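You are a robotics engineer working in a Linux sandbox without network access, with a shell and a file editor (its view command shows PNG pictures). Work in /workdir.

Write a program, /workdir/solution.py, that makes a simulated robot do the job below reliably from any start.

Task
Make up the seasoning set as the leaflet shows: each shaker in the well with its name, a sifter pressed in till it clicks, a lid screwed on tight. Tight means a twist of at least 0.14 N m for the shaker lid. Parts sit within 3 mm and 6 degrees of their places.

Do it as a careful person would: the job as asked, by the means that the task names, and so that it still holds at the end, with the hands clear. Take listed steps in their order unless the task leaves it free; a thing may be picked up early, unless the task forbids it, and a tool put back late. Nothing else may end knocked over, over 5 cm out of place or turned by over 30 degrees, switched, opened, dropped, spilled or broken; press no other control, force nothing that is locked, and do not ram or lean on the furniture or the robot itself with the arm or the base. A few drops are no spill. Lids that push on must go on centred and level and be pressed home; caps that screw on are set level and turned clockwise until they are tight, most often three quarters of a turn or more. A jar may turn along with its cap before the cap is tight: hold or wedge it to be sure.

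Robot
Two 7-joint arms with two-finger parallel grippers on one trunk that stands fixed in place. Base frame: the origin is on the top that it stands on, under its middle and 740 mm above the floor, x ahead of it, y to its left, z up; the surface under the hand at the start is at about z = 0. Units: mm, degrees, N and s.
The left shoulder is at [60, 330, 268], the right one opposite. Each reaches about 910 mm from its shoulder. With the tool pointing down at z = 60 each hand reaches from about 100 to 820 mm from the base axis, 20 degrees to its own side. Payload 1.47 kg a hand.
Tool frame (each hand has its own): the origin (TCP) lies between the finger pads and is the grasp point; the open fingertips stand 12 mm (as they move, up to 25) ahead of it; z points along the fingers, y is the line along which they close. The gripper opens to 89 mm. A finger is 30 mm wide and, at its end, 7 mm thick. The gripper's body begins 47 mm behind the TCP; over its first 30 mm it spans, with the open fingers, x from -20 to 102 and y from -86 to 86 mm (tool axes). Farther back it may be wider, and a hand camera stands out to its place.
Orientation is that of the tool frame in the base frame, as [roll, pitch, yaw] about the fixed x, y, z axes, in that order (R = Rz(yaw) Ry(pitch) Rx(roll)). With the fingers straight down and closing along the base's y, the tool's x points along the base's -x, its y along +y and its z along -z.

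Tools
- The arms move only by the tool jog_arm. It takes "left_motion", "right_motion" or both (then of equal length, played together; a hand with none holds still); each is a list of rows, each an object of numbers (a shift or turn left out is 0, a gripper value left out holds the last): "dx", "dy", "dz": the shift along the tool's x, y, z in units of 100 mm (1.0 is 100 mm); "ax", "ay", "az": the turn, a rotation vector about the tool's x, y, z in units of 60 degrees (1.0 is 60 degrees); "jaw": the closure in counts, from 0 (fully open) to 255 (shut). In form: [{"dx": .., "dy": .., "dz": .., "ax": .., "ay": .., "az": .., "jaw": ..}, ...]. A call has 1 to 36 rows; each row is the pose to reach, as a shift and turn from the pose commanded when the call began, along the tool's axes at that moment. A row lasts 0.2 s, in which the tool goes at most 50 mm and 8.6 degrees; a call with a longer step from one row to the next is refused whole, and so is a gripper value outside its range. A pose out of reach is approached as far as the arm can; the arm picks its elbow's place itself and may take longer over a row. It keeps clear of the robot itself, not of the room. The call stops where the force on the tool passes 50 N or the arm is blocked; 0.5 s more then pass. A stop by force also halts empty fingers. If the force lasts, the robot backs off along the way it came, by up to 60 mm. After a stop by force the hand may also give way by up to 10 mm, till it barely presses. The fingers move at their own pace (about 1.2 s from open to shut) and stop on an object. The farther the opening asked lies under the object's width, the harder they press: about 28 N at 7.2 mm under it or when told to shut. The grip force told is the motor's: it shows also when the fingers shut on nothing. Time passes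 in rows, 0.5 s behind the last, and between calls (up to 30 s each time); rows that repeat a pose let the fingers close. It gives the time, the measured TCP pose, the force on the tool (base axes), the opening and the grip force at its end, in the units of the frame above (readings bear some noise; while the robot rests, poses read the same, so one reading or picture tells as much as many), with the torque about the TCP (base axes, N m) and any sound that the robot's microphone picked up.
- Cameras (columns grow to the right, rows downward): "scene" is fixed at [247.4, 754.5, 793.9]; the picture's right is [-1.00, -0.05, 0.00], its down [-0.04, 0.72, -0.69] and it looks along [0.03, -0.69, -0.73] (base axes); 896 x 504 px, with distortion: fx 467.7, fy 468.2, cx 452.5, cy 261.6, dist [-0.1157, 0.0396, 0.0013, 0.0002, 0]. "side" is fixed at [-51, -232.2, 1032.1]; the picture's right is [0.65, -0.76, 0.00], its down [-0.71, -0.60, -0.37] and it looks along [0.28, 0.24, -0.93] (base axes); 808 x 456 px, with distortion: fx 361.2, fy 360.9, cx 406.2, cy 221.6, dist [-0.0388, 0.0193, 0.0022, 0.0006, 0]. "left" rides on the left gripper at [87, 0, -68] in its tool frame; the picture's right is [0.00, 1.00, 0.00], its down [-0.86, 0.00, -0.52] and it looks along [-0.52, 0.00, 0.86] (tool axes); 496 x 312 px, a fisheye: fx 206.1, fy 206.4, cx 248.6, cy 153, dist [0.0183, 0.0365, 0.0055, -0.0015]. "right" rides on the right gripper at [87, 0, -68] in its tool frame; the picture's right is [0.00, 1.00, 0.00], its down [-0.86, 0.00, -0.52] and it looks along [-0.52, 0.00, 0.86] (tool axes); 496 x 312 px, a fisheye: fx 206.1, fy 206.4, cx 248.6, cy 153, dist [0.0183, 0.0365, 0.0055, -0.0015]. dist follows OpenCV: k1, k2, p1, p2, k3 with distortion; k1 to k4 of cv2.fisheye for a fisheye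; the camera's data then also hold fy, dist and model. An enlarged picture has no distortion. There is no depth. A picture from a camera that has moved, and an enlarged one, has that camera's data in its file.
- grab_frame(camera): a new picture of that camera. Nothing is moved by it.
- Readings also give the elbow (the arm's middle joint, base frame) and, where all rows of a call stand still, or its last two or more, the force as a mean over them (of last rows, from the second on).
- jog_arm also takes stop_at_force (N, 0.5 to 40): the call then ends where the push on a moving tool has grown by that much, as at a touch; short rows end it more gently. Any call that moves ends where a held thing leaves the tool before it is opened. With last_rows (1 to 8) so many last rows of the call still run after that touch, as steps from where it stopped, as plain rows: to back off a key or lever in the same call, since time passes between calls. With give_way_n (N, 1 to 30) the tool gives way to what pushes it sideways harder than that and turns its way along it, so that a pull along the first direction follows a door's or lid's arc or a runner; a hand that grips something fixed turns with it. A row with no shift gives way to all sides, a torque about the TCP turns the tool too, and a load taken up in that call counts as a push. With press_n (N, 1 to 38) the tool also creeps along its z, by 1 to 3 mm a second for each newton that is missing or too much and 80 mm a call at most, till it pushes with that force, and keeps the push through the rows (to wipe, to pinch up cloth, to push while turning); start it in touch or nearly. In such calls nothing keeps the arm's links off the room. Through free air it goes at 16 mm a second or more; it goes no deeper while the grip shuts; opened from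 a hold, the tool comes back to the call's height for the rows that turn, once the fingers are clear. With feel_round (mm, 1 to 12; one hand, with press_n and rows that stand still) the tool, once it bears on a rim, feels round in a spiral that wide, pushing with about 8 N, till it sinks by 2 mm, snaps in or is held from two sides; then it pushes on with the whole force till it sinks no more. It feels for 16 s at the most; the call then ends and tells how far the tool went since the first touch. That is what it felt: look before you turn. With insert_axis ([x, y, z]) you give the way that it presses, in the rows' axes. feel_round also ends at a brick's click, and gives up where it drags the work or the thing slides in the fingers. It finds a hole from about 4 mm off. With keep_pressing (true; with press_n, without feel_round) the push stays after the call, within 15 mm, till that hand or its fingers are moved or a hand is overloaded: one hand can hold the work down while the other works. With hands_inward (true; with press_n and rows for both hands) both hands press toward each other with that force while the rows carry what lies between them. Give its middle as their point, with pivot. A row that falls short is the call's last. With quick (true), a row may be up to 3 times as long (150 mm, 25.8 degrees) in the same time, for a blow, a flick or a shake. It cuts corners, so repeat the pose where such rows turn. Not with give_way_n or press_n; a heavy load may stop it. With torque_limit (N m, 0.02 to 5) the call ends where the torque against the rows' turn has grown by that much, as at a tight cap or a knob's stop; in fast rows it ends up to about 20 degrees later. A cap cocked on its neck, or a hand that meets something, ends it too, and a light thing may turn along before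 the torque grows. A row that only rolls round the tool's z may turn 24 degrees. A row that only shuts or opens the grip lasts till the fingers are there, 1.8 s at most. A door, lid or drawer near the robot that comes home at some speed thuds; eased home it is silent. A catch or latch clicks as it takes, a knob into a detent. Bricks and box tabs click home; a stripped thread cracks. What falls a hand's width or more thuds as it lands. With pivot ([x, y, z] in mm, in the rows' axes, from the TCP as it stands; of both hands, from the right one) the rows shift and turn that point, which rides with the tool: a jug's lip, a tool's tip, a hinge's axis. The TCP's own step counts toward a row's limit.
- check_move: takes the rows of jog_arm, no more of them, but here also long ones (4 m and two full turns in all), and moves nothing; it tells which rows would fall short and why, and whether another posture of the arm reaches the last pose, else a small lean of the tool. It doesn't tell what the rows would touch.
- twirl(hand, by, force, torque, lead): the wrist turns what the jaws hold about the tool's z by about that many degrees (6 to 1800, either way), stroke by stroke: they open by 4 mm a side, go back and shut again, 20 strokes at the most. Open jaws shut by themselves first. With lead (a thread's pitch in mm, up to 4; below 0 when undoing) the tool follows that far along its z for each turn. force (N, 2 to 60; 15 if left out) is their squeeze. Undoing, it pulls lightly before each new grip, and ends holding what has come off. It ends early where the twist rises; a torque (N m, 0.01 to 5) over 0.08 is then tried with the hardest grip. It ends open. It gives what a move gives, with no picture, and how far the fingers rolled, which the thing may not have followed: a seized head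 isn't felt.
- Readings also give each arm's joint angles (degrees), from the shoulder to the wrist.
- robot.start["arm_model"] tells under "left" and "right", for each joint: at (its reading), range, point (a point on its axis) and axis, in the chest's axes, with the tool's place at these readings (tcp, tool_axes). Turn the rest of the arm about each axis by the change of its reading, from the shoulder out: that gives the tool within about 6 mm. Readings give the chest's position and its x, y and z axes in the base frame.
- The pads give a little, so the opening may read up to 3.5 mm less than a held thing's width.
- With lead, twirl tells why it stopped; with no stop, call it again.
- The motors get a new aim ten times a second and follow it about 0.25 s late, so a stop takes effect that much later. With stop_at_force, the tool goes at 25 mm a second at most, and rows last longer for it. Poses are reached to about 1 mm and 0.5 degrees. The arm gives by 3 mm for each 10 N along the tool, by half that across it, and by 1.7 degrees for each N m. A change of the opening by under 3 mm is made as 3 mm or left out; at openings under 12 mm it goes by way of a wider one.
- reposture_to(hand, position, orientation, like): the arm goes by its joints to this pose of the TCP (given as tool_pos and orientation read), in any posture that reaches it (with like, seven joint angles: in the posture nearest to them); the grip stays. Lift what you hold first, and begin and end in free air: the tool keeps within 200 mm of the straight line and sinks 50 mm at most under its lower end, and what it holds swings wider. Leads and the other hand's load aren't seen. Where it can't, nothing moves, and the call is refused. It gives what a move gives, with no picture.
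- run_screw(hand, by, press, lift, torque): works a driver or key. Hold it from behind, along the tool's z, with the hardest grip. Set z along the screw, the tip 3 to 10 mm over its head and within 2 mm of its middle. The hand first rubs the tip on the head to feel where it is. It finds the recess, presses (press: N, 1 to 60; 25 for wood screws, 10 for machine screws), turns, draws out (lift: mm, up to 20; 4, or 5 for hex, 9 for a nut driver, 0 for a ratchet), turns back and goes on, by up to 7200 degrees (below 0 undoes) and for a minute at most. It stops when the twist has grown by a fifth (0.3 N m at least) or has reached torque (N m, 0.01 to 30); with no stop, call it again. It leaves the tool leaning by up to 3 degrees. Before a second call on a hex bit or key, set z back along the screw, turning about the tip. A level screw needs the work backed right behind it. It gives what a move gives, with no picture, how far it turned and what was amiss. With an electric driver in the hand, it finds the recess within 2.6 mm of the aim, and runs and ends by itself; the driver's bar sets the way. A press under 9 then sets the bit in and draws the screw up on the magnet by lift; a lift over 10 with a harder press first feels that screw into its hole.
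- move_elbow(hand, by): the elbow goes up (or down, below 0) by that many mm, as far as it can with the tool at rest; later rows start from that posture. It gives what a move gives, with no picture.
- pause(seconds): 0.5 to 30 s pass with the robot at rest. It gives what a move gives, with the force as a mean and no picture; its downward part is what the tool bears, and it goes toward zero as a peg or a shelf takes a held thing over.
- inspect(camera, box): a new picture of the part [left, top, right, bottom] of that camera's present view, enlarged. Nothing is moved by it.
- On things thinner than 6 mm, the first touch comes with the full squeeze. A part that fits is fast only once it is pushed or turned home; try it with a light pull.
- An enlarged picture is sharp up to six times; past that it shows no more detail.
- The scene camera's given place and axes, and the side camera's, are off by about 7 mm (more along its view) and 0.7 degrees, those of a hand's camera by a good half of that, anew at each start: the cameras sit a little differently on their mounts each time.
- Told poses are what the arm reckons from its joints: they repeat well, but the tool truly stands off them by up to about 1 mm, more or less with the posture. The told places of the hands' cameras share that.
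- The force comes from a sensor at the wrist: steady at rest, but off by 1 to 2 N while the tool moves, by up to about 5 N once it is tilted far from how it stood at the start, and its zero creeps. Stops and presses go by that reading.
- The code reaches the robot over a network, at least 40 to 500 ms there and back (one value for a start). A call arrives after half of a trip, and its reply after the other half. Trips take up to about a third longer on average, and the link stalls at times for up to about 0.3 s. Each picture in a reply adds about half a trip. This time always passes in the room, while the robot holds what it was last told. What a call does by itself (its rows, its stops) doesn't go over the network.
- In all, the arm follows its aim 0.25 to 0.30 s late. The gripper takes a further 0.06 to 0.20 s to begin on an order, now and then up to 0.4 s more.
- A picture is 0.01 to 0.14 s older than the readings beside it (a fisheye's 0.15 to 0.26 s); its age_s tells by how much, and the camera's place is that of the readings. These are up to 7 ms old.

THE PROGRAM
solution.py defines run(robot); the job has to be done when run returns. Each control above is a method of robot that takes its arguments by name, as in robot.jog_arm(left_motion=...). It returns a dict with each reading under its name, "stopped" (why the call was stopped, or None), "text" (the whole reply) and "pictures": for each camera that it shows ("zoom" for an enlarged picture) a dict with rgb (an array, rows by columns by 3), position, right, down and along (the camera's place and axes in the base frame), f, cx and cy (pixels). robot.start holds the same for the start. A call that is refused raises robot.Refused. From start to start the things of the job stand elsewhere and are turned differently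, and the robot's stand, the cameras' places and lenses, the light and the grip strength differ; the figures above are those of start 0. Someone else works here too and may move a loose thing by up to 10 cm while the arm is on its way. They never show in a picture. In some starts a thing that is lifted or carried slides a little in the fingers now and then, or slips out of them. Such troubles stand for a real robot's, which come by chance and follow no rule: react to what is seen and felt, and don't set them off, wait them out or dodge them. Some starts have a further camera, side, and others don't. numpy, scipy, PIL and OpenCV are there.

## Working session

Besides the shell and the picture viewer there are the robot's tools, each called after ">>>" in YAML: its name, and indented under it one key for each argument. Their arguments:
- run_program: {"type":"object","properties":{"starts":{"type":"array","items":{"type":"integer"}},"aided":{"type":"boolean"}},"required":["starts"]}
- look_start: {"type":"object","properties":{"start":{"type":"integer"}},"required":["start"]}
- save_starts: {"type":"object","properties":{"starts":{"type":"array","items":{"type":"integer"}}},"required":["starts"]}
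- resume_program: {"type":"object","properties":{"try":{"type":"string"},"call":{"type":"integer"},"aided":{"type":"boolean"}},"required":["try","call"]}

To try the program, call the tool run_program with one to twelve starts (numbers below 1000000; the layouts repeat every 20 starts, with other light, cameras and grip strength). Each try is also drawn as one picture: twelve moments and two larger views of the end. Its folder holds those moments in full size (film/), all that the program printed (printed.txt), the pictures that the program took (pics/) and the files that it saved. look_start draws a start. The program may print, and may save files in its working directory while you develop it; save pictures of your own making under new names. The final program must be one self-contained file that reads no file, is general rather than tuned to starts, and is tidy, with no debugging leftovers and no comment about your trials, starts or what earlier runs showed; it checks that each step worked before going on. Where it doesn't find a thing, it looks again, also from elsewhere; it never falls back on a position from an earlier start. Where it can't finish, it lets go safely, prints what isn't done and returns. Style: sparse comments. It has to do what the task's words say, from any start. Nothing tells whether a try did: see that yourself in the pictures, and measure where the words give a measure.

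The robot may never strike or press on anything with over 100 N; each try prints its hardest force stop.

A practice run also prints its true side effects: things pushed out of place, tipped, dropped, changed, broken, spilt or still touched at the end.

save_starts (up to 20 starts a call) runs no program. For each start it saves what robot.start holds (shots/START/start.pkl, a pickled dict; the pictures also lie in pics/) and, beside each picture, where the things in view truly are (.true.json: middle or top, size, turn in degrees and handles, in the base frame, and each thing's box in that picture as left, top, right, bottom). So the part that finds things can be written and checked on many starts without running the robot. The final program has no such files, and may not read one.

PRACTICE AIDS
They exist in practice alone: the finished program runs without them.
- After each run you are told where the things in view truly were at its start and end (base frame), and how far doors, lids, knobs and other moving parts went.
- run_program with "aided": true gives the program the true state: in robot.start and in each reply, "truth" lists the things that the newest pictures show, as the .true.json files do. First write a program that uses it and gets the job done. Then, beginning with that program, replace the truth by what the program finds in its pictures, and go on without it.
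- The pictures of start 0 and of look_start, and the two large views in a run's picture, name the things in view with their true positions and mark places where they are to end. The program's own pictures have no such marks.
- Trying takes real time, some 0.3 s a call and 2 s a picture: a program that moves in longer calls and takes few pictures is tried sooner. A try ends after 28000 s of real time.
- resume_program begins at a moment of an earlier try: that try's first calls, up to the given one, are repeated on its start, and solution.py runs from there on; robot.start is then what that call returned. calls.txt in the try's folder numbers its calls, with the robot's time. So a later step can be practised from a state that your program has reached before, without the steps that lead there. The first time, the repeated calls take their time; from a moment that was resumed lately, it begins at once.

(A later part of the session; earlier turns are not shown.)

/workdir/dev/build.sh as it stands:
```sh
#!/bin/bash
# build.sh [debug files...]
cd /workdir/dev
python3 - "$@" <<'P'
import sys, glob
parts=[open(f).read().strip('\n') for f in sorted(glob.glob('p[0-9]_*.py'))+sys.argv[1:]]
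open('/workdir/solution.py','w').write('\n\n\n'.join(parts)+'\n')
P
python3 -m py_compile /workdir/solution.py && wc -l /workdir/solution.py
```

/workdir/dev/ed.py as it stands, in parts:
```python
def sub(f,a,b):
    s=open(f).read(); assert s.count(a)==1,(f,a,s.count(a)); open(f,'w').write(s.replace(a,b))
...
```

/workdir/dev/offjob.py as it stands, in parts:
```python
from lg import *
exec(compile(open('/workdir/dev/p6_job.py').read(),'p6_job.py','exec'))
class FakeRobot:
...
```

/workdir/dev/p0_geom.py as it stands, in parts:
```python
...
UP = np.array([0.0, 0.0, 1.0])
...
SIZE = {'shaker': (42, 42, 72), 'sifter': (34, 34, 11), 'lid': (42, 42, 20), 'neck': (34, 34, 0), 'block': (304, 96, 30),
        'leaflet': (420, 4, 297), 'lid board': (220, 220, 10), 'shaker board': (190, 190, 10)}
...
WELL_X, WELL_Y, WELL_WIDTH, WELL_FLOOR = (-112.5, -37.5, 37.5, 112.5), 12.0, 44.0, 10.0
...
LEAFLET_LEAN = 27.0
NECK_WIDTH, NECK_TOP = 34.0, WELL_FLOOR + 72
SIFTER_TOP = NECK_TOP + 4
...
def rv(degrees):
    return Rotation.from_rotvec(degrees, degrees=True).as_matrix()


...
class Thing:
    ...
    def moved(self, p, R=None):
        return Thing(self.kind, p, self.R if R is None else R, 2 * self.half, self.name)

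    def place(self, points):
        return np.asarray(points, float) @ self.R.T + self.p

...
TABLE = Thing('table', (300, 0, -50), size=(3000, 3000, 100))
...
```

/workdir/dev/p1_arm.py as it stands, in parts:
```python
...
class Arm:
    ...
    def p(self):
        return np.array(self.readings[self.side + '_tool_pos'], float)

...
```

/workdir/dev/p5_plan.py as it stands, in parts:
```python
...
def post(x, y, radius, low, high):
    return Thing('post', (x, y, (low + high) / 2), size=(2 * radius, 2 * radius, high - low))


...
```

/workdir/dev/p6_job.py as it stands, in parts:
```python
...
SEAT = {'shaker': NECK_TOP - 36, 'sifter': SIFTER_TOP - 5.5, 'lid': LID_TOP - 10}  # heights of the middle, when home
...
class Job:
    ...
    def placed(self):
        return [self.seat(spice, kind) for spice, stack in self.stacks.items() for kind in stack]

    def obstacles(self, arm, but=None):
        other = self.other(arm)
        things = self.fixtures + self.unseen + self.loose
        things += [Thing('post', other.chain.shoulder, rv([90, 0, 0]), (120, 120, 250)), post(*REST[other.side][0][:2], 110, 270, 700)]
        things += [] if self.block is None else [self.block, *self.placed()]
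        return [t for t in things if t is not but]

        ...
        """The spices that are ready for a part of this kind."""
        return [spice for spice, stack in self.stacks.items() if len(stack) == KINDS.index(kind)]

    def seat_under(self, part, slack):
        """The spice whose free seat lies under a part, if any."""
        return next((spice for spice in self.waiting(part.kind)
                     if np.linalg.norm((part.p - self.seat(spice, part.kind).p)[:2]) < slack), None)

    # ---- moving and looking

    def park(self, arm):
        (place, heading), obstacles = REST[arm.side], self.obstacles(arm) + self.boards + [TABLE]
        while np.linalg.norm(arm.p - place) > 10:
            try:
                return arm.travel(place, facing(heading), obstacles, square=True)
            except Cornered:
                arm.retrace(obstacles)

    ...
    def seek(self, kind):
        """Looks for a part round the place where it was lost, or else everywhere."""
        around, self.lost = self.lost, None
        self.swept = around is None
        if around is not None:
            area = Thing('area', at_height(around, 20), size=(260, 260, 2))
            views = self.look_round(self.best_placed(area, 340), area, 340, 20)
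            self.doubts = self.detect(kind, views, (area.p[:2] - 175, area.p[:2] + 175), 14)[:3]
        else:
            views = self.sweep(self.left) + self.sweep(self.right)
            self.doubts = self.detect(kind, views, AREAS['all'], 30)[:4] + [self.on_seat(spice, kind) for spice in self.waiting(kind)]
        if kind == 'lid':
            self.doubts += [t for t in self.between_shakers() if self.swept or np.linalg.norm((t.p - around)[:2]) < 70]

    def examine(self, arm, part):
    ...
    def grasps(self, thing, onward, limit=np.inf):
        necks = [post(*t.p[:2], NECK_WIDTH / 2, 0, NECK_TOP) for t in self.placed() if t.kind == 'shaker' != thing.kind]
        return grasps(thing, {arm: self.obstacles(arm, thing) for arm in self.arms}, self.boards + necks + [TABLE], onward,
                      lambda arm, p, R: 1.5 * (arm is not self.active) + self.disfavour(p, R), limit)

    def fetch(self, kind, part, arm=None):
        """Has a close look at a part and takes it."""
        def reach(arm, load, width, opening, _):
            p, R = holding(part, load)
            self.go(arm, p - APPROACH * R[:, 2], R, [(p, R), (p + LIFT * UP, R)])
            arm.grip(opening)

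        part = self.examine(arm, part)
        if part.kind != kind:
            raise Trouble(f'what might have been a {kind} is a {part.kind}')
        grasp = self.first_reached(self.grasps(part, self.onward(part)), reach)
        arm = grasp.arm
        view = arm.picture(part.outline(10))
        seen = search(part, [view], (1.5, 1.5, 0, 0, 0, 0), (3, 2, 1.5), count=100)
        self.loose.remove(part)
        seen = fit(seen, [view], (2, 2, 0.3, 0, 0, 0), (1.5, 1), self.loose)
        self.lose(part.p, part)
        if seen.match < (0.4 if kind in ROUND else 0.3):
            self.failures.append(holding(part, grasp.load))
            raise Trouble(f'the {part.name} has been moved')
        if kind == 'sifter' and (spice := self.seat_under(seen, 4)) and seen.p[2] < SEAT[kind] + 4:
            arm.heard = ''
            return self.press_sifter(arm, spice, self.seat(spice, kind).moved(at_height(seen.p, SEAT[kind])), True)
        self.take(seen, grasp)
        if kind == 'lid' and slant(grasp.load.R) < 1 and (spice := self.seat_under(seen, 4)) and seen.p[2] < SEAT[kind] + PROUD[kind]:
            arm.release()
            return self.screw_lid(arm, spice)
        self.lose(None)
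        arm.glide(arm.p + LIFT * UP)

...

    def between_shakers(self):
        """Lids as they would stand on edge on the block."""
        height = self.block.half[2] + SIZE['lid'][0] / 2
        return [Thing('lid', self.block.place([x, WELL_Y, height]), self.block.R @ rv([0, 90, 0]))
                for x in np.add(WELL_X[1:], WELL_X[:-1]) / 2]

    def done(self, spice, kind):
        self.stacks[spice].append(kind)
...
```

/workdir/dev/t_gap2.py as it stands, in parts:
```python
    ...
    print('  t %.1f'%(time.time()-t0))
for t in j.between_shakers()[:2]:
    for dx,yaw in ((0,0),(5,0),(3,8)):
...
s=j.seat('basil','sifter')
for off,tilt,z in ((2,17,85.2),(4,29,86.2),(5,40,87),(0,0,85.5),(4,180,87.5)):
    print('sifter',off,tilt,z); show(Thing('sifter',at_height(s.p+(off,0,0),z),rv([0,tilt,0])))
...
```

```bash
cd /workdir/dev && sed -n 1,303p p1_arm.py
```

```text
# ---------------------------------------------------------------- arms

class Chain:
    """Closed-form kinematics of one arm, from the model that the robot tells."""

    def __init__(self, model, chest):
        points = np.array(model['point'] + [model['tcp']], float)
        axes = np.array(model['axis'], float)
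        for j, angle in enumerate(model['at']):
            back = rv(-angle * axes[j] / np.linalg.norm(axes[j]))
            points[j + 1:] = (points[j + 1:] - points[j]) @ back.T + points[j]
            axes[j + 1:] = axes[j + 1:] @ back.T
        self.sign = np.sign(axes[:, 1] + axes[:, 2])
        self.limits = np.array(model['range'], float)
        self.shoulder = points[0] + chest
        self.upper, self.fore, self.hand = np.diff(points[[0, 3, 5, 7]], axis=0) * [1, 0, 1]

    def postures(self, p, R):
        """All postures (degrees) that reach a pose, with three points at the elbow and three more along the forearm."""
        q7 = np.radians(np.arange(-174.0, 175, 2))
        R6 = R @ np.diag([-1.0, -1, 1]) @ rz(-q7)
        reach = p - R6 @ self.hand - self.shoulder
        a, b = np.linalg.norm(self.upper), np.linalg.norm(self.fore)
        with np.errstate(invalid='ignore'):
            bend = np.arccos(((reach ** 2).sum(1) - a * a - b * b) / (2 * a * b))
            q4 = bend + np.arctan2(*self.upper[::2]) - np.arctan2(*self.fore[::2])
            v = ry(-q4) @ self.upper + self.fore
            u = np.einsum('nji,nj->ni', R6, reach)
            q5 = np.arcsin(-u[:, 1] / v[:, 0])
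        q4, q7, u, v, R6 = (np.concatenate([x, x]) for x in (q4, q7, u, v, R6))
        q5 = np.r_[q5, np.pi - q5]
        q6 = np.arctan2(v[:, 0] * np.cos(q5), v[:, 2]) - np.arctan2(u[:, 0], u[:, 2])
        R4 = R6 @ ry(-q6) @ rz(-q5)
        R3 = R4 @ ry(-q4)
        q1 = np.arctan2(R3[:, 1, 2], R3[:, 0, 2])
        q2 = np.arccos(np.clip(R3[:, 2, 2], -1, 1))
        q3 = np.arctan2(R3[:, 2, 1], -R3[:, 2, 0])
        q = np.degrees(np.c_[q1, q2, q3, q4, q5, q6, q7])
        q = np.r_[q, q * [1, -1, 1, 1, 1, 1, 1] + [180, 0, 180, 0, 0, 0, 0]] * self.sign
        q[:, [0, 2, 4, 5]] = wrap(q[:, [0, 2, 4, 5]])
        elbow = self.shoulder + R3 @ self.upper
        forearm = [elbow + R4 @ (self.fore * (1, 1, share)) for share in (0, 0.5, 0.75, 1)]
        outline = np.stack([elbow, elbow - R3[:, :, 0] * self.upper[0], *forearm], 1)
        outline = np.r_[outline, outline]
        ok = ((q > self.limits[:, 0]) & (q < self.limits[:, 1])).all(1)
        return q[ok], outline[ok]

    def rated(self, p, R):
        """Postures for a pose and their costs: elbow and wrist bent, joints off their ends, links clear of wall, pole and shoulder."""
        q, outline = self.postures(p, R)
        margin = np.minimum(q - self.limits[:, 0], self.limits[:, 1] - q)
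        margin[:, 3] = 2 * np.minimum(q[:, 3] - 30, margin[:, 3])
        margin[:, 5] = np.minimum(q[:, 5] - 3, margin[:, 5])
        sideways = np.abs((outline[:, 0] - self.shoulder) @ unit(np.cross(UP, p - self.shoulder)))
        outward = -outline[:, :3, 1].min(1) - 330
        hand = np.broadcast_to(p - np.outer((60, 130, 200), R[:, 2]), (len(q), 3, 3))
        links = (np.concatenate([outline[:, 3:], hand], 1) - self.shoulder) @ yawed(self.sign[0] * q[:, 0])
        room = np.minimum(np.linalg.norm(np.abs(links) - (0, 70, 0), axis=2).min(1) - 124,
                          np.linalg.norm(outline[:, :, :2], axis=2).min(1) - 75)
        cost = ((np.clip(30 - margin, 0, None) ** 2).sum(1) / 100 + (sideways / 130) ** 2 + (q[:, 2] / 120) ** 2
                + (q[:, 4] / 80) ** 2 + (np.clip(outward - 45, 0, None) / 15) ** 2 + (np.clip(20 - room, 0, None) / 10) ** 2)
        ok = (outline[:, 0, 2] > 290) & (outward < 85) & (room > 0) & (margin.min(1) > 4) & (np.abs(q[:, 4]) < 120)
        return q[ok], cost[ok]

    def strain(self, *poses):
        """How hard it is for the arm to go through some poses that lie close together."""
        q, spent = self.rated(*poses[0])
        for pose in poses[1:]:
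            q, spent, _ = self.step(q, spent, *pose)
        crossing = max(-poses[0][0][1] * np.sign(self.shoulder[1]) - 130, 0) / 25
        return min(spent, default=np.inf) / len(poses) + crossing

    def easiest(self, p, R):
        q, cost = self.rated(p, R)
        return q[cost.argmin()]

    def roll(self, q):
        """How far the hand is rolled clockwise from having its camera outward."""
        return self.sign[6] * q[6]

    def step(self, before, spent, p, R):
        """The postures for a pose that can follow some others, their costs so far, and which one each follows best."""
        q, cost = self.rated(p, R) if len(before) else (before, spent)
        if not len(q):
            return q, cost, None
        change = q[:, None] - before
        total = spent + (change ** 2) @ [0.3, 1, 0.3, 1, 1, 1, 0.2] / 40 ** 2 + ((change[..., 0] + change[..., 2]) / 40) ** 2
        slope = np.sin(np.radians(np.maximum(np.abs(q[:, None, 1]), np.abs(before[:, 1]))))
        swing = np.abs(change[..., [0, 2]]).max(-1) * slope
        total[(swing > 35) | (np.abs(change[..., [1, 3, 4, 5]]).max(-1) > 60)] = np.inf
        ok = np.isfinite(total).any(1)
        return q[ok], (cost + total.min(1))[ok], total.argmin(1)[ok]

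    def follow(self, poses, start, square):
        """The cheapest run of postures through some poses, and its cost.

        With square, it ends with the shoulder's bulges pointing sideways, out of the other arm's way."""
        layers = [(np.array([start]), np.zeros(1), None)]
        for pose in poses:
            layers.append(self.step(*layers[-1][:2], *pose))
        q, spent, _ = layers[-1]
        if not len(q):
            return None, np.inf
        spent = spent + square * (q[:, 0] / 10) ** 2
        index, run = spent.argmin(), []
        for q, _, came in layers[:0:-1]:
            run.append(q[index])
            index = came[index]
        return run[::-1], spent.min()


class Arm:
    def __init__(self, robot, side, readings):
        self.robot, self.side, self.readings = robot, side, readings
        self.chain = Chain(robot.start['arm_model'][side], np.array(robot.start['chest position']))
        self.lens = robot.start['pictures'][side]
        self.mount = np.zeros(6)
        self.load = None  # the held thing, in the tool's frame
        self.gripped = 0.0  # the opening at which it was taken
        self.faults = 0  # tries that have failed with this grip
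        self.trail = []  # the poses and postures by which it has come
        self.heard = ''

    @property
    def p(self):
        return np.array(self.readings[self.side + '_tool_pos'], float)

    @property
    def R(self):
        return Rotation.from_euler('xyz', self.readings[self.side + '_orientation'], degrees=True).as_matrix()

    @property
    def joints(self):
        return np.array(self.readings[self.side + '_joint angles'], float)

    @property
    def width(self):
        return self.readings[self.side + '_gripper_width']

    @property
    def held(self):
        return self.load.moved(self.p + self.R @ self.load.p, self.R @ self.load.R)

    def call(self, control, **arguments):
        try:
            reply = getattr(self.robot, control)(**arguments)
        except self.robot.Refused as refusal:
            raise Trouble(f'{control} was refused: {refusal}')
        self.readings.update(reply)
        self.heard += ' '.join(re.findall('heard:.*', reply['text']))
        if self.load is None:
            return reply
        if 'left the tool' in (reply['stopped'] or ''):
            self.rest()
        if self.width < 0.65 * self.gripped:
            lost, self.load = self.held, None
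            raise Slipped(lost)
        if self.load.kind == 'shaker' and self.width < NECK_WIDTH + 4 < self.gripped:
            self.load.p -= 32 * self.load.R[:, 2]
            self.gripped, self.faults = self.width, TRIES
            raise Shifted(f'the {self.load.name} hangs by its neck')
        return reply

    def jog(self, rows, **options):
        return self.call('jog_arm', **{self.side + '_motion': rows}, **options)

    def line(self, p, R, step, **options):
        shift, turn = self.R.T @ (p - self.p), rotvec(self.R.T @ R)
        count = int(np.clip(np.ceil(max(np.linalg.norm(shift) / step, np.linalg.norm(turn) / 6)), 1, 36))
        whole = np.r_[shift / 100, turn / 60]
        return self.jog([dict(zip(('dx', 'dy', 'dz', 'ax', 'ay', 'az'), (whole * (i + 1) / count).tolist()))
                         for i in range(count)], **options)

    def glide(self, p, R=None):
        """A straight move through free air."""
        R = self.R if R is None else R
        for _ in range(2):
            stopped = self.line(p, R, 14)['stopped']
            if stopped:
                raise Trouble(stopped)
            if np.linalg.norm(self.p - p) < 4:
                return
        raise Trouble(f'the {self.side} arm fell short')

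    def feel(self, p, force, step=2.0):
        """A slow straight move that ends at a touch; tells whether it did."""
        return bool(self.line(p, self.R, step, stop_at_force=force)['stopped'])

    def settle(self, p, R, slack=0.25):
        """Works off the last millimetre."""
        for k in range(10):
            miss, turn = p - self.p, rotvec(R @ self.R.T)
            if max(np.linalg.norm(miss * (1, 1, 0.3)), 0.6 * np.linalg.norm(turn)) < slack + 0.06 * k:
                break
            self.line(self.p + 0.6 * miss, rv(0.6 * turn) @ self.R, 5)

    def grip(self, width):
        self.jog([{'jaw': float(np.clip(255 * (1 - width / OPEN), 0, 255))}])

    def release(self):
        self.load = None
        self.grip(self.width + 11)

    def rest(self):
        self.call('pause', seconds=0.5)

    def shape(self):
        return np.vstack([hand_points(self.width)] + ([] if self.load is None else [self.load.outline()]))

    def route(self, p, R, height, ease, haste, arc):
        """Poses from here to a goal: up, across at a height, down.

        The way across may ease in to a handy reach, do its turning early or late, and arc round the shoulder."""
        shoulder = self.chain.shoulder[:2]
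        (a0, lean0), (a1, lean1) = heading_and_lean(self.R), heading_and_lean(R)
        out0, out1 = self.p[:2] - shoulder, p[:2] - shoulder
        if ease:
            out0, out1 = (unit(out) * np.clip(np.linalg.norm(out), 280, 600) for out in (out0, out1))
        b0, b1 = bearing(out0), bearing(out1)
        guess0, guess1 = b0 - self.chain.roll(self.joints), b1 - self.chain.roll(self.chain.easiest(p, R))
        a0, a1 = guess0 + wrap(a0 - guess0), guess1 + wrap(a1 - guess1)
        z0, z1 = max(height, self.p[2]), max(height, p[2])
        turns = max(abs(a1 - a0) / 100, np.linalg.norm(lean1 - lean0) / 20) * (1 + abs(haste))
        count = int(np.ceil(max(np.linalg.norm(out1 - out0) / 130, abs(b1 - b0) / 25, turns, abs(z1 - z0) / 130, 1)))
        raised = at_height(shoulder + out0, z0)
        poses = [(raised, self.R)] if np.linalg.norm(raised - self.p) > 3 else []
        for t in np.arange(1, count + 1) / count:
            out, turned_by = out0 + t * (out1 - out0), np.clip(t + haste * min(t, 1 - t), 0, 1)
            if arc:
                radius = (1 - t) * np.linalg.norm(out0) + t * np.linalg.norm(out1)
                out = yawed(b0 + t * (b1 - b0))[:2, 0] * radius
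            poses.append((at_height(shoulder + out, z0 + t * (z1 - z0)),
                          rv(lean0 + turned_by * (lean1 - lean0)) @ facing(a0 + turned_by * (a1 - a0))))
        return poses + [(p, R)] * int(np.linalg.norm(poses[-1][0] - p) > 1)

    def clears(self, poses, obstacles):
        """Whether a route keeps its distance; near its ends it only has to come no closer than they are."""
        shape, poses = self.shape(), [(self.p, self.R)] + poses
        ends = [(p, min(gap(shape @ R.T + p, obstacles) - 1, CLEARANCE)) for p, R in (poses[0], poses[-1])]
        for (p0, R0), (p1, R1) in zip(poses, poses[1:]):
            turn = rotvec(R0.T @ R1)
            for t in np.arange(1, 7) / 6:
                p = p0 + t * (p1 - p0)
                needed = min(least + np.linalg.norm((p - end)[:2]) / 5 for end, least in ends)
                if gap(shape @ (R0 @ rv(t * turn)).T + p, obstacles) < min(needed, CLEARANCE):
                    return False
        return True

    def travel(self, p, R, obstacles, onward=(), square=False):
        """Goes to a pose through free air, arriving in a posture that suits the poses to follow."""
        p = np.array(p, float)
        if self.chain.strain((p, R), *onward) == np.inf:
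            raise Trouble(f'the {self.side} arm cannot reach {p.round()}')
        lowest, ways = min(self.p[2], p[2]), []
        for height in [lowest] + [z for z in (110, 140, 175, 220, 270, 330) if z > lowest + 10]:
            for haste, ease, arc in itertools.product((0, 1, -1), (False, True), (True, False)):
                if (haste or ease) and ways:
                    break
                poses = self.route(p, R, height, ease, haste, arc)
                if self.clears(poses, obstacles):
                    run, cost = self.chain.follow(poses + list(onward), self.joints, square)
                    ways += [] if run is None else [(cost / len(run) + height / 30, poses, run)]
            if any(way[0] < height / 30 + 2.5 for way in ways):
                break
        if not ways:
            raise Cornered(f'the {self.side} arm finds no way to {p.round()}')
        self.trail.append((self.p, self.R, self.joints))
        for pose, q in zip(*min(ways, key=lambda way: way[0])[1:]):
            self.swing(*pose, q)
            self.trail.append((*pose, q))
        self.rest()

    def swing(self, p, R, q):
        angles = Rotation.from_matrix(R).as_euler('xyz', degrees=True)
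        stopped = self.call('reposture_to', hand=self.side, position=p.tolist(), orientation=angles.tolist(), like=q.tolist())['stopped']
        if stopped:
            self.rest()
            raise Trouble(stopped)

    def retrace(self, obstacles):
        """Goes one step back along the way it came."""
        p, R, q = self.trail.pop()
        if gap(self.shape() @ R.T + p, obstacles) < 3 or not self.clears([(p, R)], obstacles):
            raise Trouble(f'the {self.side} arm cannot go back')
        self.swing(p, R, q)
        self.rest()

    def picture(self, points):
        """An enlarged picture that takes in some points."""
        rays = (points - self.p - self.R @ CAMERA_AT) @ self.R @ CAMERA_AXES.T
        angle = np.arctan2(np.hypot(rays[:, 0], rays[:, 1]), rays[:, 2])[:, None]
        bent = angle * np.polyval([*self.lens['dist'][::-1], 1], angle ** 2)
        pixels = (self.lens['cx'], self.lens['cy']) + self.lens['f'] * bent * unit(rays[:, :2])
        box = np.clip(np.r_[pixels.min(0), pixels.max(0)], 0, np.tile(self.lens['rgb'].shape[1::-1], 2))
        if min(box[2:] - box[:2]) < 15:
            raise Trouble(f'the place is out of the {self.side} camera\'s view')
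        return self.zoom(box)

    def zoom(self, box):
        reply = self.call('inspect', camera=self.side, box=[int(v) for v in box])
        return View(reply['pictures']['zoom'], self, self.width)
```

```bash
cd /workdir/runs; for d in $(ls -d 0[2-3]*); do f=$d/dbg.txt; [ -f $f ] || f=$d/printed.txt; [ -f $f ] || continue; if grep -q "DROP\|INJ" $f; then inj=1; else inj=0; fi; n=$(grep -c "^the .* has slipped" $f); [ $n -gt 0 ] && echo "$d inj=$inj $(grep "^the .* has slipped" $f | awk '{print $2}' | sort | uniq -c | tr -s ' \n' ' ')"; done | grep inj=0; ls -d 0[2-3]* | wc -l
```

```text
020_start212 inj=0  1 sifter 
021_start200 inj=0  1 paprika 
021_start202 inj=0  1 lid 
021_start203 inj=0  1 basil 
022_start219 inj=0  1 garlic 
022_start223 inj=0  1 sifter 
022_start228 inj=0  1 sifter 
023_start211 inj=0  1 lid 
023_start216 inj=0  1 sifter 
026_start265 inj=0  2 sifter 
027_start261 inj=0  1 pepper 1 sifter 
028_start302 inj=0  1 garlic 1 sifter 
028_start307 inj=0  3 lid 
029_start303 inj=0  1 sifter 
030_start311 inj=0  5 sifter 
030_start312 inj=0  1 basil 
030_start315 inj=0  1 paprika 
030_start319 inj=0  1 paprika 
035_start320 inj=0  1 garlic 
035_start328 inj=0  1 lid 
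036_start333 inj=0  2 garlic 2 lid 
036_start335 inj=0  1 pepper 
036_start338 inj=0  1 lid 
036_start340 inj=0  1 pepper 1 sifter 
036_start341 inj=0  1 lid 2 sifter 
115
```

```bash
cd /workdir/dev; cat p4_find.py
```

```text
# ---------------------------------------------------------------- finding things

LIKELY = 0.45  # the score from which a part seen from afar is worth a look


def turns_of(*steps):
    """Turns for pairs of a tilt and the step between the directions to which a thing leans."""
    return np.array([yawed(a) @ rv([0, tilt, 0]) for tilt, step in steps for a in np.arange(0, 360 if tilt else 90, step)])


def floor_under(places, supports):
    """The height of what lies under each place."""
    floor = np.zeros(places.shape[:-1])
    for thing in supports:
        inside = box_distance((places - thing.p[:2]) @ thing.R[:2, :2], thing.half[:2]) < -4
        floor = np.maximum(floor, inside * (thing.p[2] + thing.half[2]))
    return floor


def rest_heights(kind, places, turns, supports):
    """For each turn and place, how high a thing's middle is when it lies there."""
    outlines = Thing(kind, (0, 0, 0)).outline(step=18) @ turns.transpose(0, 2, 1)
    supports = [t for t in supports if t.distance(np.c_[places, np.full(len(places), t.p[2])]).min() < 40]
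    return np.array([(floor_under(places[:, None] + points[:, :2], supports) - points[:, 2]).max(1) for points in outlines])


def peaks(borders, views, places, turns, heights, blur, count, apart):
    """The best poses, some way apart, out of all places and turns."""
    heights = np.broadcast_to(heights, (len(turns), len(places)))
    score = np.stack([agreement(borders, views, np.c_[places, z], np.tile(R, (len(places), 1, 1)), blur)
                      for R, z in zip(turns, heights)], 1)
    best, found = score.max(1), []
    while len(found) < count and best.max() > -np.inf:
        k = best.argmax()
        turn = score[k].argmax()
        found.append((at_height(places[k], heights[turn, k]), turns[turn]))
        best[np.linalg.norm(places - places[k], axis=1) < apart] = -np.inf
    return found


def grid(low, high, step):
    return np.stack(np.meshgrid(*(np.arange(a, b + step / 2, step) for a, b in zip(low, high))), -1).reshape(-1, 2).astype(float)


def find_large(kind, views, low, high):
    """The block, a board or the leaflet, somewhere between two corners."""
    lean = rv([-LEAFLET_LEAN * (kind == 'leaflet'), 0, 0])
    yaws = np.arange(0, 90, 7.5) if 'board' in kind else np.arange(-135, -44, 5)
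    turns, height = rz(np.radians(yaws)) @ lean, SIZE[kind][2] / 2 * lean[2, 2]
    borders = BORDERS[kind][::len(BORDERS[kind]) // 40]
    tries = [search(Thing(kind, p, R), views, (8, 8, 0, 0, 0, 3), (12, 8, 6, 4, 3), count=120)
             for p, R in peaks(borders, views, grid(low, high, 14), turns, height, 12, 3, 30)]
    return fit(max(tries, key=lambda t: t.score), views, (6, 6, 0, 0, 0, 3), (4, 3))


def settle_shaker(shaker, views):
    shaker = search(shaker, views, (4, 4, 4, 9, 9, 9), (5, 4, 3.5, 3, 2.5), BORDERS['shaker'][::2], 150)
    shaker = search(shaker, views, (1.5, 1.5, 1.5, 4, 4, 4), (2.5, 2, 1.5, 1.5), count=120)
    shaker = fit(shaker, views, (2, 2, 2, 4, 4, 4))
    shaker.score += shaker.match
    return shaker


def liveliest(views, places, share):
    """The places around which the pictures look least like plain wood."""
    ball = 24 * unit(lattice((-1, -1, -1), (1, 1, 1), 1)) + np.c_[places, np.full(len(places), 35)][:, None]
    grey = np.array([sample(view.tinted, view.project(ball), 2 * view.scale(ball.mean((0, 1))))[..., 1] for view in views])
    wood = np.median([np.median(view.tinted[3][..., 1]) for view in views])
    spread = np.sqrt(grey.var(2) + 0.15 * (grey.mean(2) - wood) ** 2)
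    mean = np.nansum(spread, 0) / (np.isfinite(spread).sum(0) + 0.3)
    return places[mean >= np.quantile(mean, 1 - share)]


def distinct(things, least, apart):
    kept = []
    for thing in sorted(things, key=lambda t: -t.score):
        if thing.score > least and all(np.linalg.norm(thing.p - other.p) > apart for other in kept):
            kept.append(thing)
    return kept


def find_shakers(views, places, count, supports):
    turns = turns_of((0, 18), (25, 60), (50, 40), (72, 30), (90, 20), (180, 30))
    broad = BORDERS['shaker'][BORDERS['shaker']['room'] > 2][::2]
    places = liveliest(views, places, min(500 / len(places), 1))
    starts = peaks(broad, views, places, turns, rest_heights('shaker', places, turns, supports), 5, count, 16)
    return distinct([settle_shaker(Thing('shaker', p, R), views) for p, R in starts], LIKELY, 40)


def lettering(view, thing, middle, right, up, width, height):
    """The dark print in a field on a thing, cut to its extent; None where the field is not in sight."""
    u, v = np.meshgrid(np.linspace(-0.5, 0.5, 160), np.linspace(0.5, -0.5, 48))
    points = thing.place(middle + u[..., None] * width * np.array(right) + v[..., None] * height * np.array(up))
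    if not view.sees(points).all():
        return None
    light = sample(view.tinted, view.project(points), 0.7)[..., 0]
    return cut(cv2.morphologyEx(light, cv2.MORPH_BLACKHAT, np.ones((23, 13))))


def cut(ink):
    ink = np.clip(ink / (np.percentile(ink, 95) + 1e-6), 0, 1)
    rows = np.flatnonzero(np.percentile(ink, 85, 1) > 0.45)
    if len(rows) < 5:
        return np.zeros(64 * 12)
    ink = ink[rows[0]:rows[-1] + 1].astype(np.float32)
    columns = np.flatnonzero(ink.max(0) > 0.28)
    ink = cv2.resize(ink[:, columns[0]:columns[-1] + 1], (64, 12), interpolation=cv2.INTER_AREA)
    ink = cv2.GaussianBlur(ink, (0, 0), 0.9).ravel()
    return unit(ink - ink.mean())


def written(word):
    letters = [cv2.putText(np.zeros((90, 70), np.uint8), letter, (10, 70), cv2.FONT_HERSHEY_SIMPLEX, 2, 255, 8)
               for letter in word.upper()]
    return cut(np.hstack([np.pad(letter[:, letter.any(0)], ((0, 0), (3, 3))) for letter in letters]))


WORDS = np.array([written(word) for word in SPICES])


def spice_read(likeness):
    """The name that some print is clearly most like, or None."""
    second, first = np.sort(likeness)[-2:]
    return SPICES[likeness.argmax()] if first > max(second + 0.15, 0.4) else None


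def read_label(shaker, views):
    """The name on the labels in sight."""
    total, weight = np.zeros(len(SPICES)), 1e-6
    for view, turn in itertools.product(views, rz(np.arange(4) * np.pi / 2)):
        side = shaker.moved(shaker.p, shaker.R @ turn)
        shown = unit(view.position - side.place([21, 0, 4])) @ side.R[:, 0]
        inks = [lettering(view, side, (21.2, y, 4.15 + z), (0, 1, 0), UP, 29.5, 9.5)
                for y in (0, -1, 1) for z in (0, -1, 1, -2, 2) if shown > 0.25]
        readings = [WORDS @ ink for ink in inks if ink is not None]
        if readings:
            total, weight = total + shown ** 2 * max(readings, key=max), weight + shown ** 2
    return spice_read(total / weight)


def read_wells(block, views):
    """The number of the well for each spice."""
    wells = {}
    for well, x in enumerate(WELL_X):
        inks = [lettering(view, block, (x, -30, 15), (1, 0, 0), (0, 1, 0), 66, 22) for view in views]
        likeness = np.mean([WORDS @ ink for ink in inks if ink is not None] or np.zeros((1, len(SPICES))), 0)
        wells[spice_read(likeness)] = well
    if set(wells) != set(SPICES):
        raise Trouble('the names on the block are not readable')
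    return wells


DISC = circle(0, 0, 0, 18.5, GREY, 7, 20)


CAP_TURNS = {'sifter': [turns_of((0, 90), (25, 45), (55, 30)), turns_of((125, 30), (155, 45), (180, 360))],
             'lid': [turns_of((0, 90), (25, 45), (50, 30)), turns_of((90, 15)), turns_of((130, 30), (155, 45), (180, 360))]}


def spun(sifter, views):
    """A sifter, turned so that its holes lie on those in the pictures."""
    R = sifter.R @ rz(np.radians(np.arange(0, 60, 3.0)))
    return sifter.moved(sifter.p, R[agreement(BORDERS['sifter'], views, np.tile(sifter.p, (len(R), 1)), R, 1.8).argmax()])


def settle_cap(cap, views, rough=True):
    if rough:
        broad = BORDERS[cap.kind][BORDERS[cap.kind]['room'] >= 2]
        cap = search(cap, views, (2, 2, 3, 8, 8, 8), (3, 2.5, 2, 1.5, 1.2), broad, 150)
    cap = search(spun(cap, views) if cap.kind == 'sifter' else cap, views, (1, 1, 1, 3, 3, 3), (1.8, 1.2, 0.8), count=120)
    cap = fit(cap, views, (3, 3, 3, 8, 8, 8), (1.5, 1))
    cap.score = 2 * cap.score / len(views) + cap.match
    return cap


def middle_hole(view, near):
    """The way from the camera to a sifter's middle hole, which lies halfway between pairs of the others; or None."""
    scale, light = view.scale(near), view.tinted[0][..., 0]
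    dark = cv2.GaussianBlur(light, (0, 0), 2 * scale) - cv2.GaussianBlur(light, (0, 0), scale)
    spots = np.argwhere((dark == cv2.dilate(dark, np.ones((int(4 * scale) | 1,) * 2))) & (dark > 0.03))
    spots = spots[np.argsort(-dark[tuple(spots.T)]), ::-1]
    spots = spots[np.linalg.norm(spots - view.project(near), axis=1) < 32 * scale][:24]
    ways = (spots - spots[:, None]) / scale
    ring = np.abs(np.linalg.norm(ways, axis=2) - 7) < 3
    pairs = ((np.linalg.norm(ways[:, None] + ways[:, :, None], axis=3) < 1.2) & ring[:, None] & ring[:, :, None]).sum((1, 2)) // 2
    return unit(np.linalg.solve(view.matrix, [*spots[pairs.argmax()], 1])) if pairs.max(initial=0) >= 2 else None


def by_its_holes(views, near):
    """Poses, one for each way up, of a sifter whose holes show."""
    rays = [(view.position, ray) for view in views if (ray := middle_hole(view, near)) is not None]
    if not rays:
        return []
    holes = np.array([eye + ray * (z - eye[2]) / ray[2] for eye, ray in rays for z in near[2] + np.arange(-8, 20, 1.2)])
    turns = turns_of((0, 90), (12, 30), (24, 20), (36, 15), (50, 12), (66, 12))[:, None] @ rz(np.radians(np.arange(0, 60, 10)))
    turns = turns.reshape(-1, 3, 3)
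    places = holes[:, None] - SIZE['sifter'][2] / 2 * turns[:, :, 2]
    score = np.array([agreement(SIFTER_HOLES[::2], views, p, turns, 1.8) for p in places])
    hole, turn = np.unravel_index(score.argmax(), score.shape)
    return [Thing('sifter', places[hole, turn], turns[turn] @ way) for way in (np.eye(3), FLIP)]


def right_way_up(lid, views):
    """A lid's two ends have the same outline, but its top is smooth and its inside fluted."""
    shown = [unit(view.position - lid.p) @ lid.R[:, 2] * view.inside(view.project(lid.p)) for view in views]
    view, shown = max(zip(views, shown), key=lambda pair: abs(pair[1]))
    rings = np.multiply.outer((11, 13, 15, 16.5), rz(np.arange(90) * np.pi / 45)[:, :, 0]) + np.sign(shown) * lid.half[2] * UP
    light = sample(view.tinted, view.project(lid.place(rings)), 0.5 * view.scale(lid.p))[..., 0]
    smooth = np.abs(light - (np.roll(light, 2, 1) + np.roll(light, -2, 1)) / 2).mean() < 0.02
    if abs(shown) < 0.3 or smooth == (shown > 0):
        return lid
    other = lid.moved(lid.p, lid.R @ FLIP)
    other.score = lid.score
    return fit(other, views, (3, 3, 3, 8, 8, 8), (1.5, 1))


def find_cap(views, places, supports, solids, *guesses):
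    """The likeliest lid or sifter at one of some places, whichever way up it lies."""
    found = [settle_cap(Thing(guess.kind, guess.p, guess.R), views, rough) for guess in guesses for rough in (True, False)]
    for kind, families in CAP_TURNS.items():
        broad = BORDERS[kind][BORDERS[kind]['room'] >= 2]
        for turns in families:
            starts = peaks(broad, views, places, turns, rest_heights(kind, places, turns, supports), 2.5, 2, 6)
            found += [settle_cap(Thing(kind, p, R), views) for p, R in starts]
    for cap in found:
        cap.score -= max(abs(gap(cap.outline(step=10), supports + solids + [TABLE])) - 4, 0) / 15
    return max(found, key=lambda cap: cap.score)


def askew(lid, views):
    """Likely poses of a lid that has fallen on a shaker's neck and hangs there."""
    places, turns = grid(lid.p[:2] - 15, lid.p[:2] + 15, 3), turns_of((15, 30), (30, 20), (45, 15))
    return [Thing('lid', *pose) for pose in peaks(BORDERS['lid'], views, places, turns, lid.p[2] + 4, 2, 4, 3)]


def find_caps(views, places, count, supports, solids):
    heights, found = floor_under(places, supports) + np.array([[11], [21]]), []
    for top, _ in peaks(DISC, views, places, [np.eye(3)] * 2, heights, 6, count, 25):
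        top = search(Thing('lid', top), views, (3, 3, 4, 0, 0, 0), (6, 4, 3), DISC, 100).p
        showing = [view for view in views if view.sees(top + DISC['at'], supports + solids).mean() > 0.6]
        found += [find_cap(showing, grid(top[:2] - 9, top[:2] + 9, 3), supports, solids)] if showing else []
    return distinct(found, LIKELY, 25)


def laid_flat(thing, views):
    """A thing that nearly stands on one of its ends is made to."""
    if (7 if thing.kind == 'lid' else 4) < thing.tilt < 173:
        return thing
    flat = thing.moved(thing.p, yawed(thing.yaw) @ (FLIP if thing.tilt > 90 else np.eye(3)))
    for floor in (0, BOARD_TOP, SIZE['block'][2]):
        if abs(thing.p[2] - thing.half[2] - floor) < 5:
            flat.p[2] = floor + thing.half[2]
    return fit(flat, views, (2, 2, 0.3, 0, 0, 2), (1.5, 1))


def see_level(thing, view, reach):
    """Fits a thing whose height and tilt are known."""
    borders, holes = CLOSE_BORDERS[thing.kind], thing.kind == 'sifter'
    places = thing.p[:2] + grid((-reach, -reach), (reach, reach), 0.8 if holes else 0.4)
    turns = thing.R @ rz(np.radians(np.arange(0, 60 if holes else 1, 6)))
    starts = peaks(SIFTER_HOLES if holes else borders, [view], places, turns, thing.p[2], 1.2 if holes else 0.5, 4, 1.5)
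    return max((fit(thing.moved(*start), [view], (2, 2, 0, 0, 0, 4 * holes), (1, 0.6, 0.5, 0.4), borders=borders) for start in starts),
               key=lambda t: t.match)


def see_held(held, view, axes):
    """Where a thing sits between the fingers, in which it may have slid or swung; axes are the tool's."""
    borders, spread = CLOSE_BORDERS[held.kind], np.array([3, 1.2, 3, 0.3, 6, 0])
    spin = np.array([0, 0, 0, 0, 0, 3 if held.kind == 'sifter' else 0.3])
    starts = [see_level(held, view, 5)] if held.kind in ROUND else []
    for shift in (0, 4.5, -4.5):
        near = search(held.moved(held.p + shift * axes[:, 0]), [view], spread, (3, 3, 2.5, 2, 1.5), borders[borders['room'] >= 2], 250, axes)
        near = spun(near, [view]) if held.kind == 'sifter' else near
        near = search(near, [view], spread / 3 + spin, (1.8, 1.5, 1, 0.7, 0.5), borders, 200, axes)
        far = near.place([0, 0, near.half[2]]) - near.half[0] * axes[:, 0]
        for turn in rv(np.outer(np.linspace(-6, 6, 9 if held.kind == 'lid' else 3), axes[:, 1])):
            starts.append(near.moved(far + turn @ (near.p - far), turn @ near.R))
    return max((fit(start, [view], 2 * spread + spin + 0.3, (1, 0.6, 0.5, 0.4), borders=borders, axes=axes) for start in starts),
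               key=lambda t: t.match)
```

```bash
cd /workdir/dev && cat ed.py mk_resume.py && python3 - <<'P'
from ed import *
f='p6_job.py'
sub(f,"""        if kind == 'lid':
            self.doubts += [t for t in self.between_shakers() if self.swept or np.linalg.norm((t.p - around)[:2]) < 70]
""","")
sub(f,'''    def between_shakers(self):
        """Lids as they would stand on edge on the block."""
        height = self.block.half[2] + SIZE['lid'][0] / 2
        return [Thing('lid', self.block.place([x, WELL_Y, height]), self.block.R @ rv([0, 90, 0]))
                for x in np.add(WELL_X[1:], WELL_X[:-1]) / 2]

''','')
sub(f,"""        necks = [post(*t.p[:2], NECK_WIDTH / 2, 0, NECK_TOP) for t in self.placed() if t.kind == 'shaker' != thing.kind]
        return grasps(thing, {arm: self.obstacles(arm, thing) for arm in self.arms}, self.boards + necks + [TABLE], onward,
""","""        shakers = [t for t in self.placed() if t.kind == 'shaker' and not self.awaits_press(thing)]
        shunned = [t.moved(t.p - NECK_HEIGHT * UP) for t in shakers] + [post(*t.p[:2], NECK_WIDTH / 2, 0, NECK_TOP) for t in shakers]
        return grasps(thing, {arm: self.obstacles(arm, thing) for arm in self.arms}, self.boards + shunned + [TABLE], onward,
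""")
sub(f,"""        if kind == 'sifter' and (spice := self.seat_under(seen, 4)) and seen.p[2] < SEAT[kind] + 4:
""","""        if spice := self.awaits_press(part) or self.awaits_press(seen):
""")
sub(f,"""    # ---- moving and looking
""",'''    def awaits_press(self, part):
        """The spice in whose neck a part lies, if it is a sifter that only has to be pressed."""
        return part.kind == 'sifter' and part.p[2] < SEAT['sifter'] + 4 and self.seat_under(part, 4)

    # ---- moving and looking
''')
sub('p0_geom.py',"NECK_WIDTH, NECK_TOP = 34.0, WELL_FLOOR + 72","NECK_WIDTH, NECK_HEIGHT, NECK_TOP = 34.0, 14.0, WELL_FLOOR + 72")
P
sed -i 's/for t in j.between_shakers()\[:2\]:/for t in [Thing("lid", j.block.place([x, WELL_Y, 36]), j.block.R @ rv([0, 90, 0])) for x in (-75, 0)]:/; s/(0,0,85.5),/(0,0,85.5),(0,0,82.5),(1,10,84.6),(11,0,88),/' t_gap2.py; ./build.sh; python3 t_gap2.py
```

```text
def sub(f,a,b):
    s=open(f).read(); assert s.count(a)==1,(f,a,s.count(a)); open(f,'w').write(s.replace(a,b))
def redef(f,name,text,indent=''):
    """replace a def (up to the next def/class/comment block at the same or lower indent)"""
    import re
    L=open(f).read().split('\n')
    i=[k for k,l in enumerate(L) if l.startswith(indent+'def '+name+'(')]; assert len(i)==1,(name,i)
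    i=i[0]; j=i+1
    while j<len(L) and (not L[j].strip() or L[j].startswith(indent+' ')): j+=1
    while not L[j-1].strip(): j-=1
    L[i:j]=text.strip('\n').split('\n') if text else []
    open(f,'w').write('\n'.join(L))
# mk_resume.py debugrun state_index -> x_state.py, which defines resumed(robot) -> Job
import sys,pickle,glob,base64,zlib,numpy as np
d=pickle.load(open(glob.glob('/workdir/runs/%s*'%sys.argv[1])[0]+'/log.pkl','rb'))
st=d['start']; s=d['states'][int(sys.argv[2])]
pics={k:dict(st['pictures'][k],rgb=np.zeros_like(st['pictures'][k]['rgb'])) for k in ('left','right')}
blob=base64.b85encode(zlib.compress(pickle.dumps(dict(start={'arm_model':st['arm_model'],'chest position':st['chest position'],'pictures':pics},state=s))))
print([(i,x['kind'],x['k'],sum(map(len,x['stacks'].values()))) for i,x in enumerate(d['states'])])
open('x_state.py','w').write('''import base64 as _b, zlib as _z
_D=_pickle.loads(_z.decompress(_b.b85decode(%r)))
def resumed(robot):
    now=dict(robot.start); robot.start.update(_D['start']); job=Job(robot); s=_D['state']
    T=lambda t: Thing(*t)
    job.block,job.wells,job.stacks=T(s['block']),s['wells'],s['stacks']
    for n in ('loose','boards','unseen'): setattr(job,n,[T(t) for t in s[n]])
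    for a,m in zip(job.arms,s['mounts']): a.mount=m
    return job
'''%blob)
1779 /workdir/solution.py
{'garlic': ['shaker', 'sifter', 'lid'], 'paprika': ['shaker', 'sifter', 'lid'], 'basil': ['shaker'], 'pepper': ['shaker', 'sifter']}
lid 0 0
  t 4.6
lid 5 0
  t 4.7
lid 3 8
  t 4.7
lid 0 0
  t 5.4
lid 5 0
  76 left [-0.5   4.98 17.67] head -84 slant 0 load [ 5.    0.   17.67] 90 42 62 False
  76 left [-0.5   4.98 17.67] head 96 slant 0 load [-5.    0.   17.67] 90 42 62 False
  t 4.6
lid 3 8
  t 5.0
sifter 2 17 85.2
  8 left [ 6.99  0.   22.87] head 0 slant 17 load [ 0.    0.   23.92] 0 34 54 True
  8 left [ 6.99  0.   22.87] head -180 slant 17 load [ 0.    0.   23.92] 0 34 54 True
  t 0.4
sifter 4 29 86.2
  7 left [11.59  0.   20.92] head 0 slant 29 load [ 0.    0.   23.92] 0 34 54 True
  7 left [11.59  0.   20.92] head -180 slant 29 load [ 0.    0.   23.92] 0 34 54 True
  t 0.6
sifter 5 40 87
  8 left [15.37  0.   18.32] head 0 slant 40 load [ 0.    0.   23.92] 0 34 54 True
  8 left [15.37  0.   18.32] head -180 slant 40 load [ 0.    0.   23.92] 0 34 54 True
  t 0.3
sifter 0 0 85.5
  3 left [ 0.    0.   23.92] head 0 slant 0 load [ 0.    0.   23.92] 0 34 54 True
  3 left [ 0.    0.   23.92] head -90 slant 0 load [ 0.    0.   23.92] 0 34 54 True
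  t 0.8
sifter 0 0 82.5
  2 left [ 0.    0.   23.92] head 0 slant 0 load [ 0.    0.   23.92] 0 34 54 True
  2 left [ 0.    0.   23.92] head -90 slant 0 load [ 0.    0.   23.92] 0 34 54 True
  t 0.5
sifter 1 10 84.6
  8 left [ 4.15  0.   23.55] head -180 slant 10 load [ 0.    0.   23.92] 0 34 54 True
  8 left [ 4.15  0.   23.55] head 0 slant 10 load [ 0.    0.   23.92] 0 34 54 True
  t 0.3
sifter 11 0 88
  0 left [ 0.    0.   23.92] head 0 slant 0 load [ 0.    0.   23.92] 0 34 54 True
  0 left [ 0.    0.   23.92] head -180 slant 0 load [ 0.    0.   23.92] 0 34 54 True
  t 0.5
sifter 4 180 87.5
  62 left [ 9.21 -9.21 25.11] head -45 slant 60 load [15.23  0.   23.83] 120 26.6 46.6 False
  63 left [ 6.51 11.28 25.11] head 60 slant 60 load [15.23  0.   23.83] 120 26.6 46.6 False
  t 2.0
lid 0 0 86
  1 left [ 0.    0.   18.67] head 0 slant 0 load [ 0.    0.   18.67] 0 42 62 True
  1 left [ 0.    0.   18.67] head -90 slant 0 load [ 0.    0.   18.67] 0 42 62 True
  t 0.4
lid 10 37 88
  2 left [11.24  0.   14.91] head 105 slant 37 load [ 0.    0.   18.67] 0 42 62 True
  2 left [11.24  0.   14.91] head -75 slant 37 load [ 0.    0.   18.67] 0 42 62 True
  t 0.4
```

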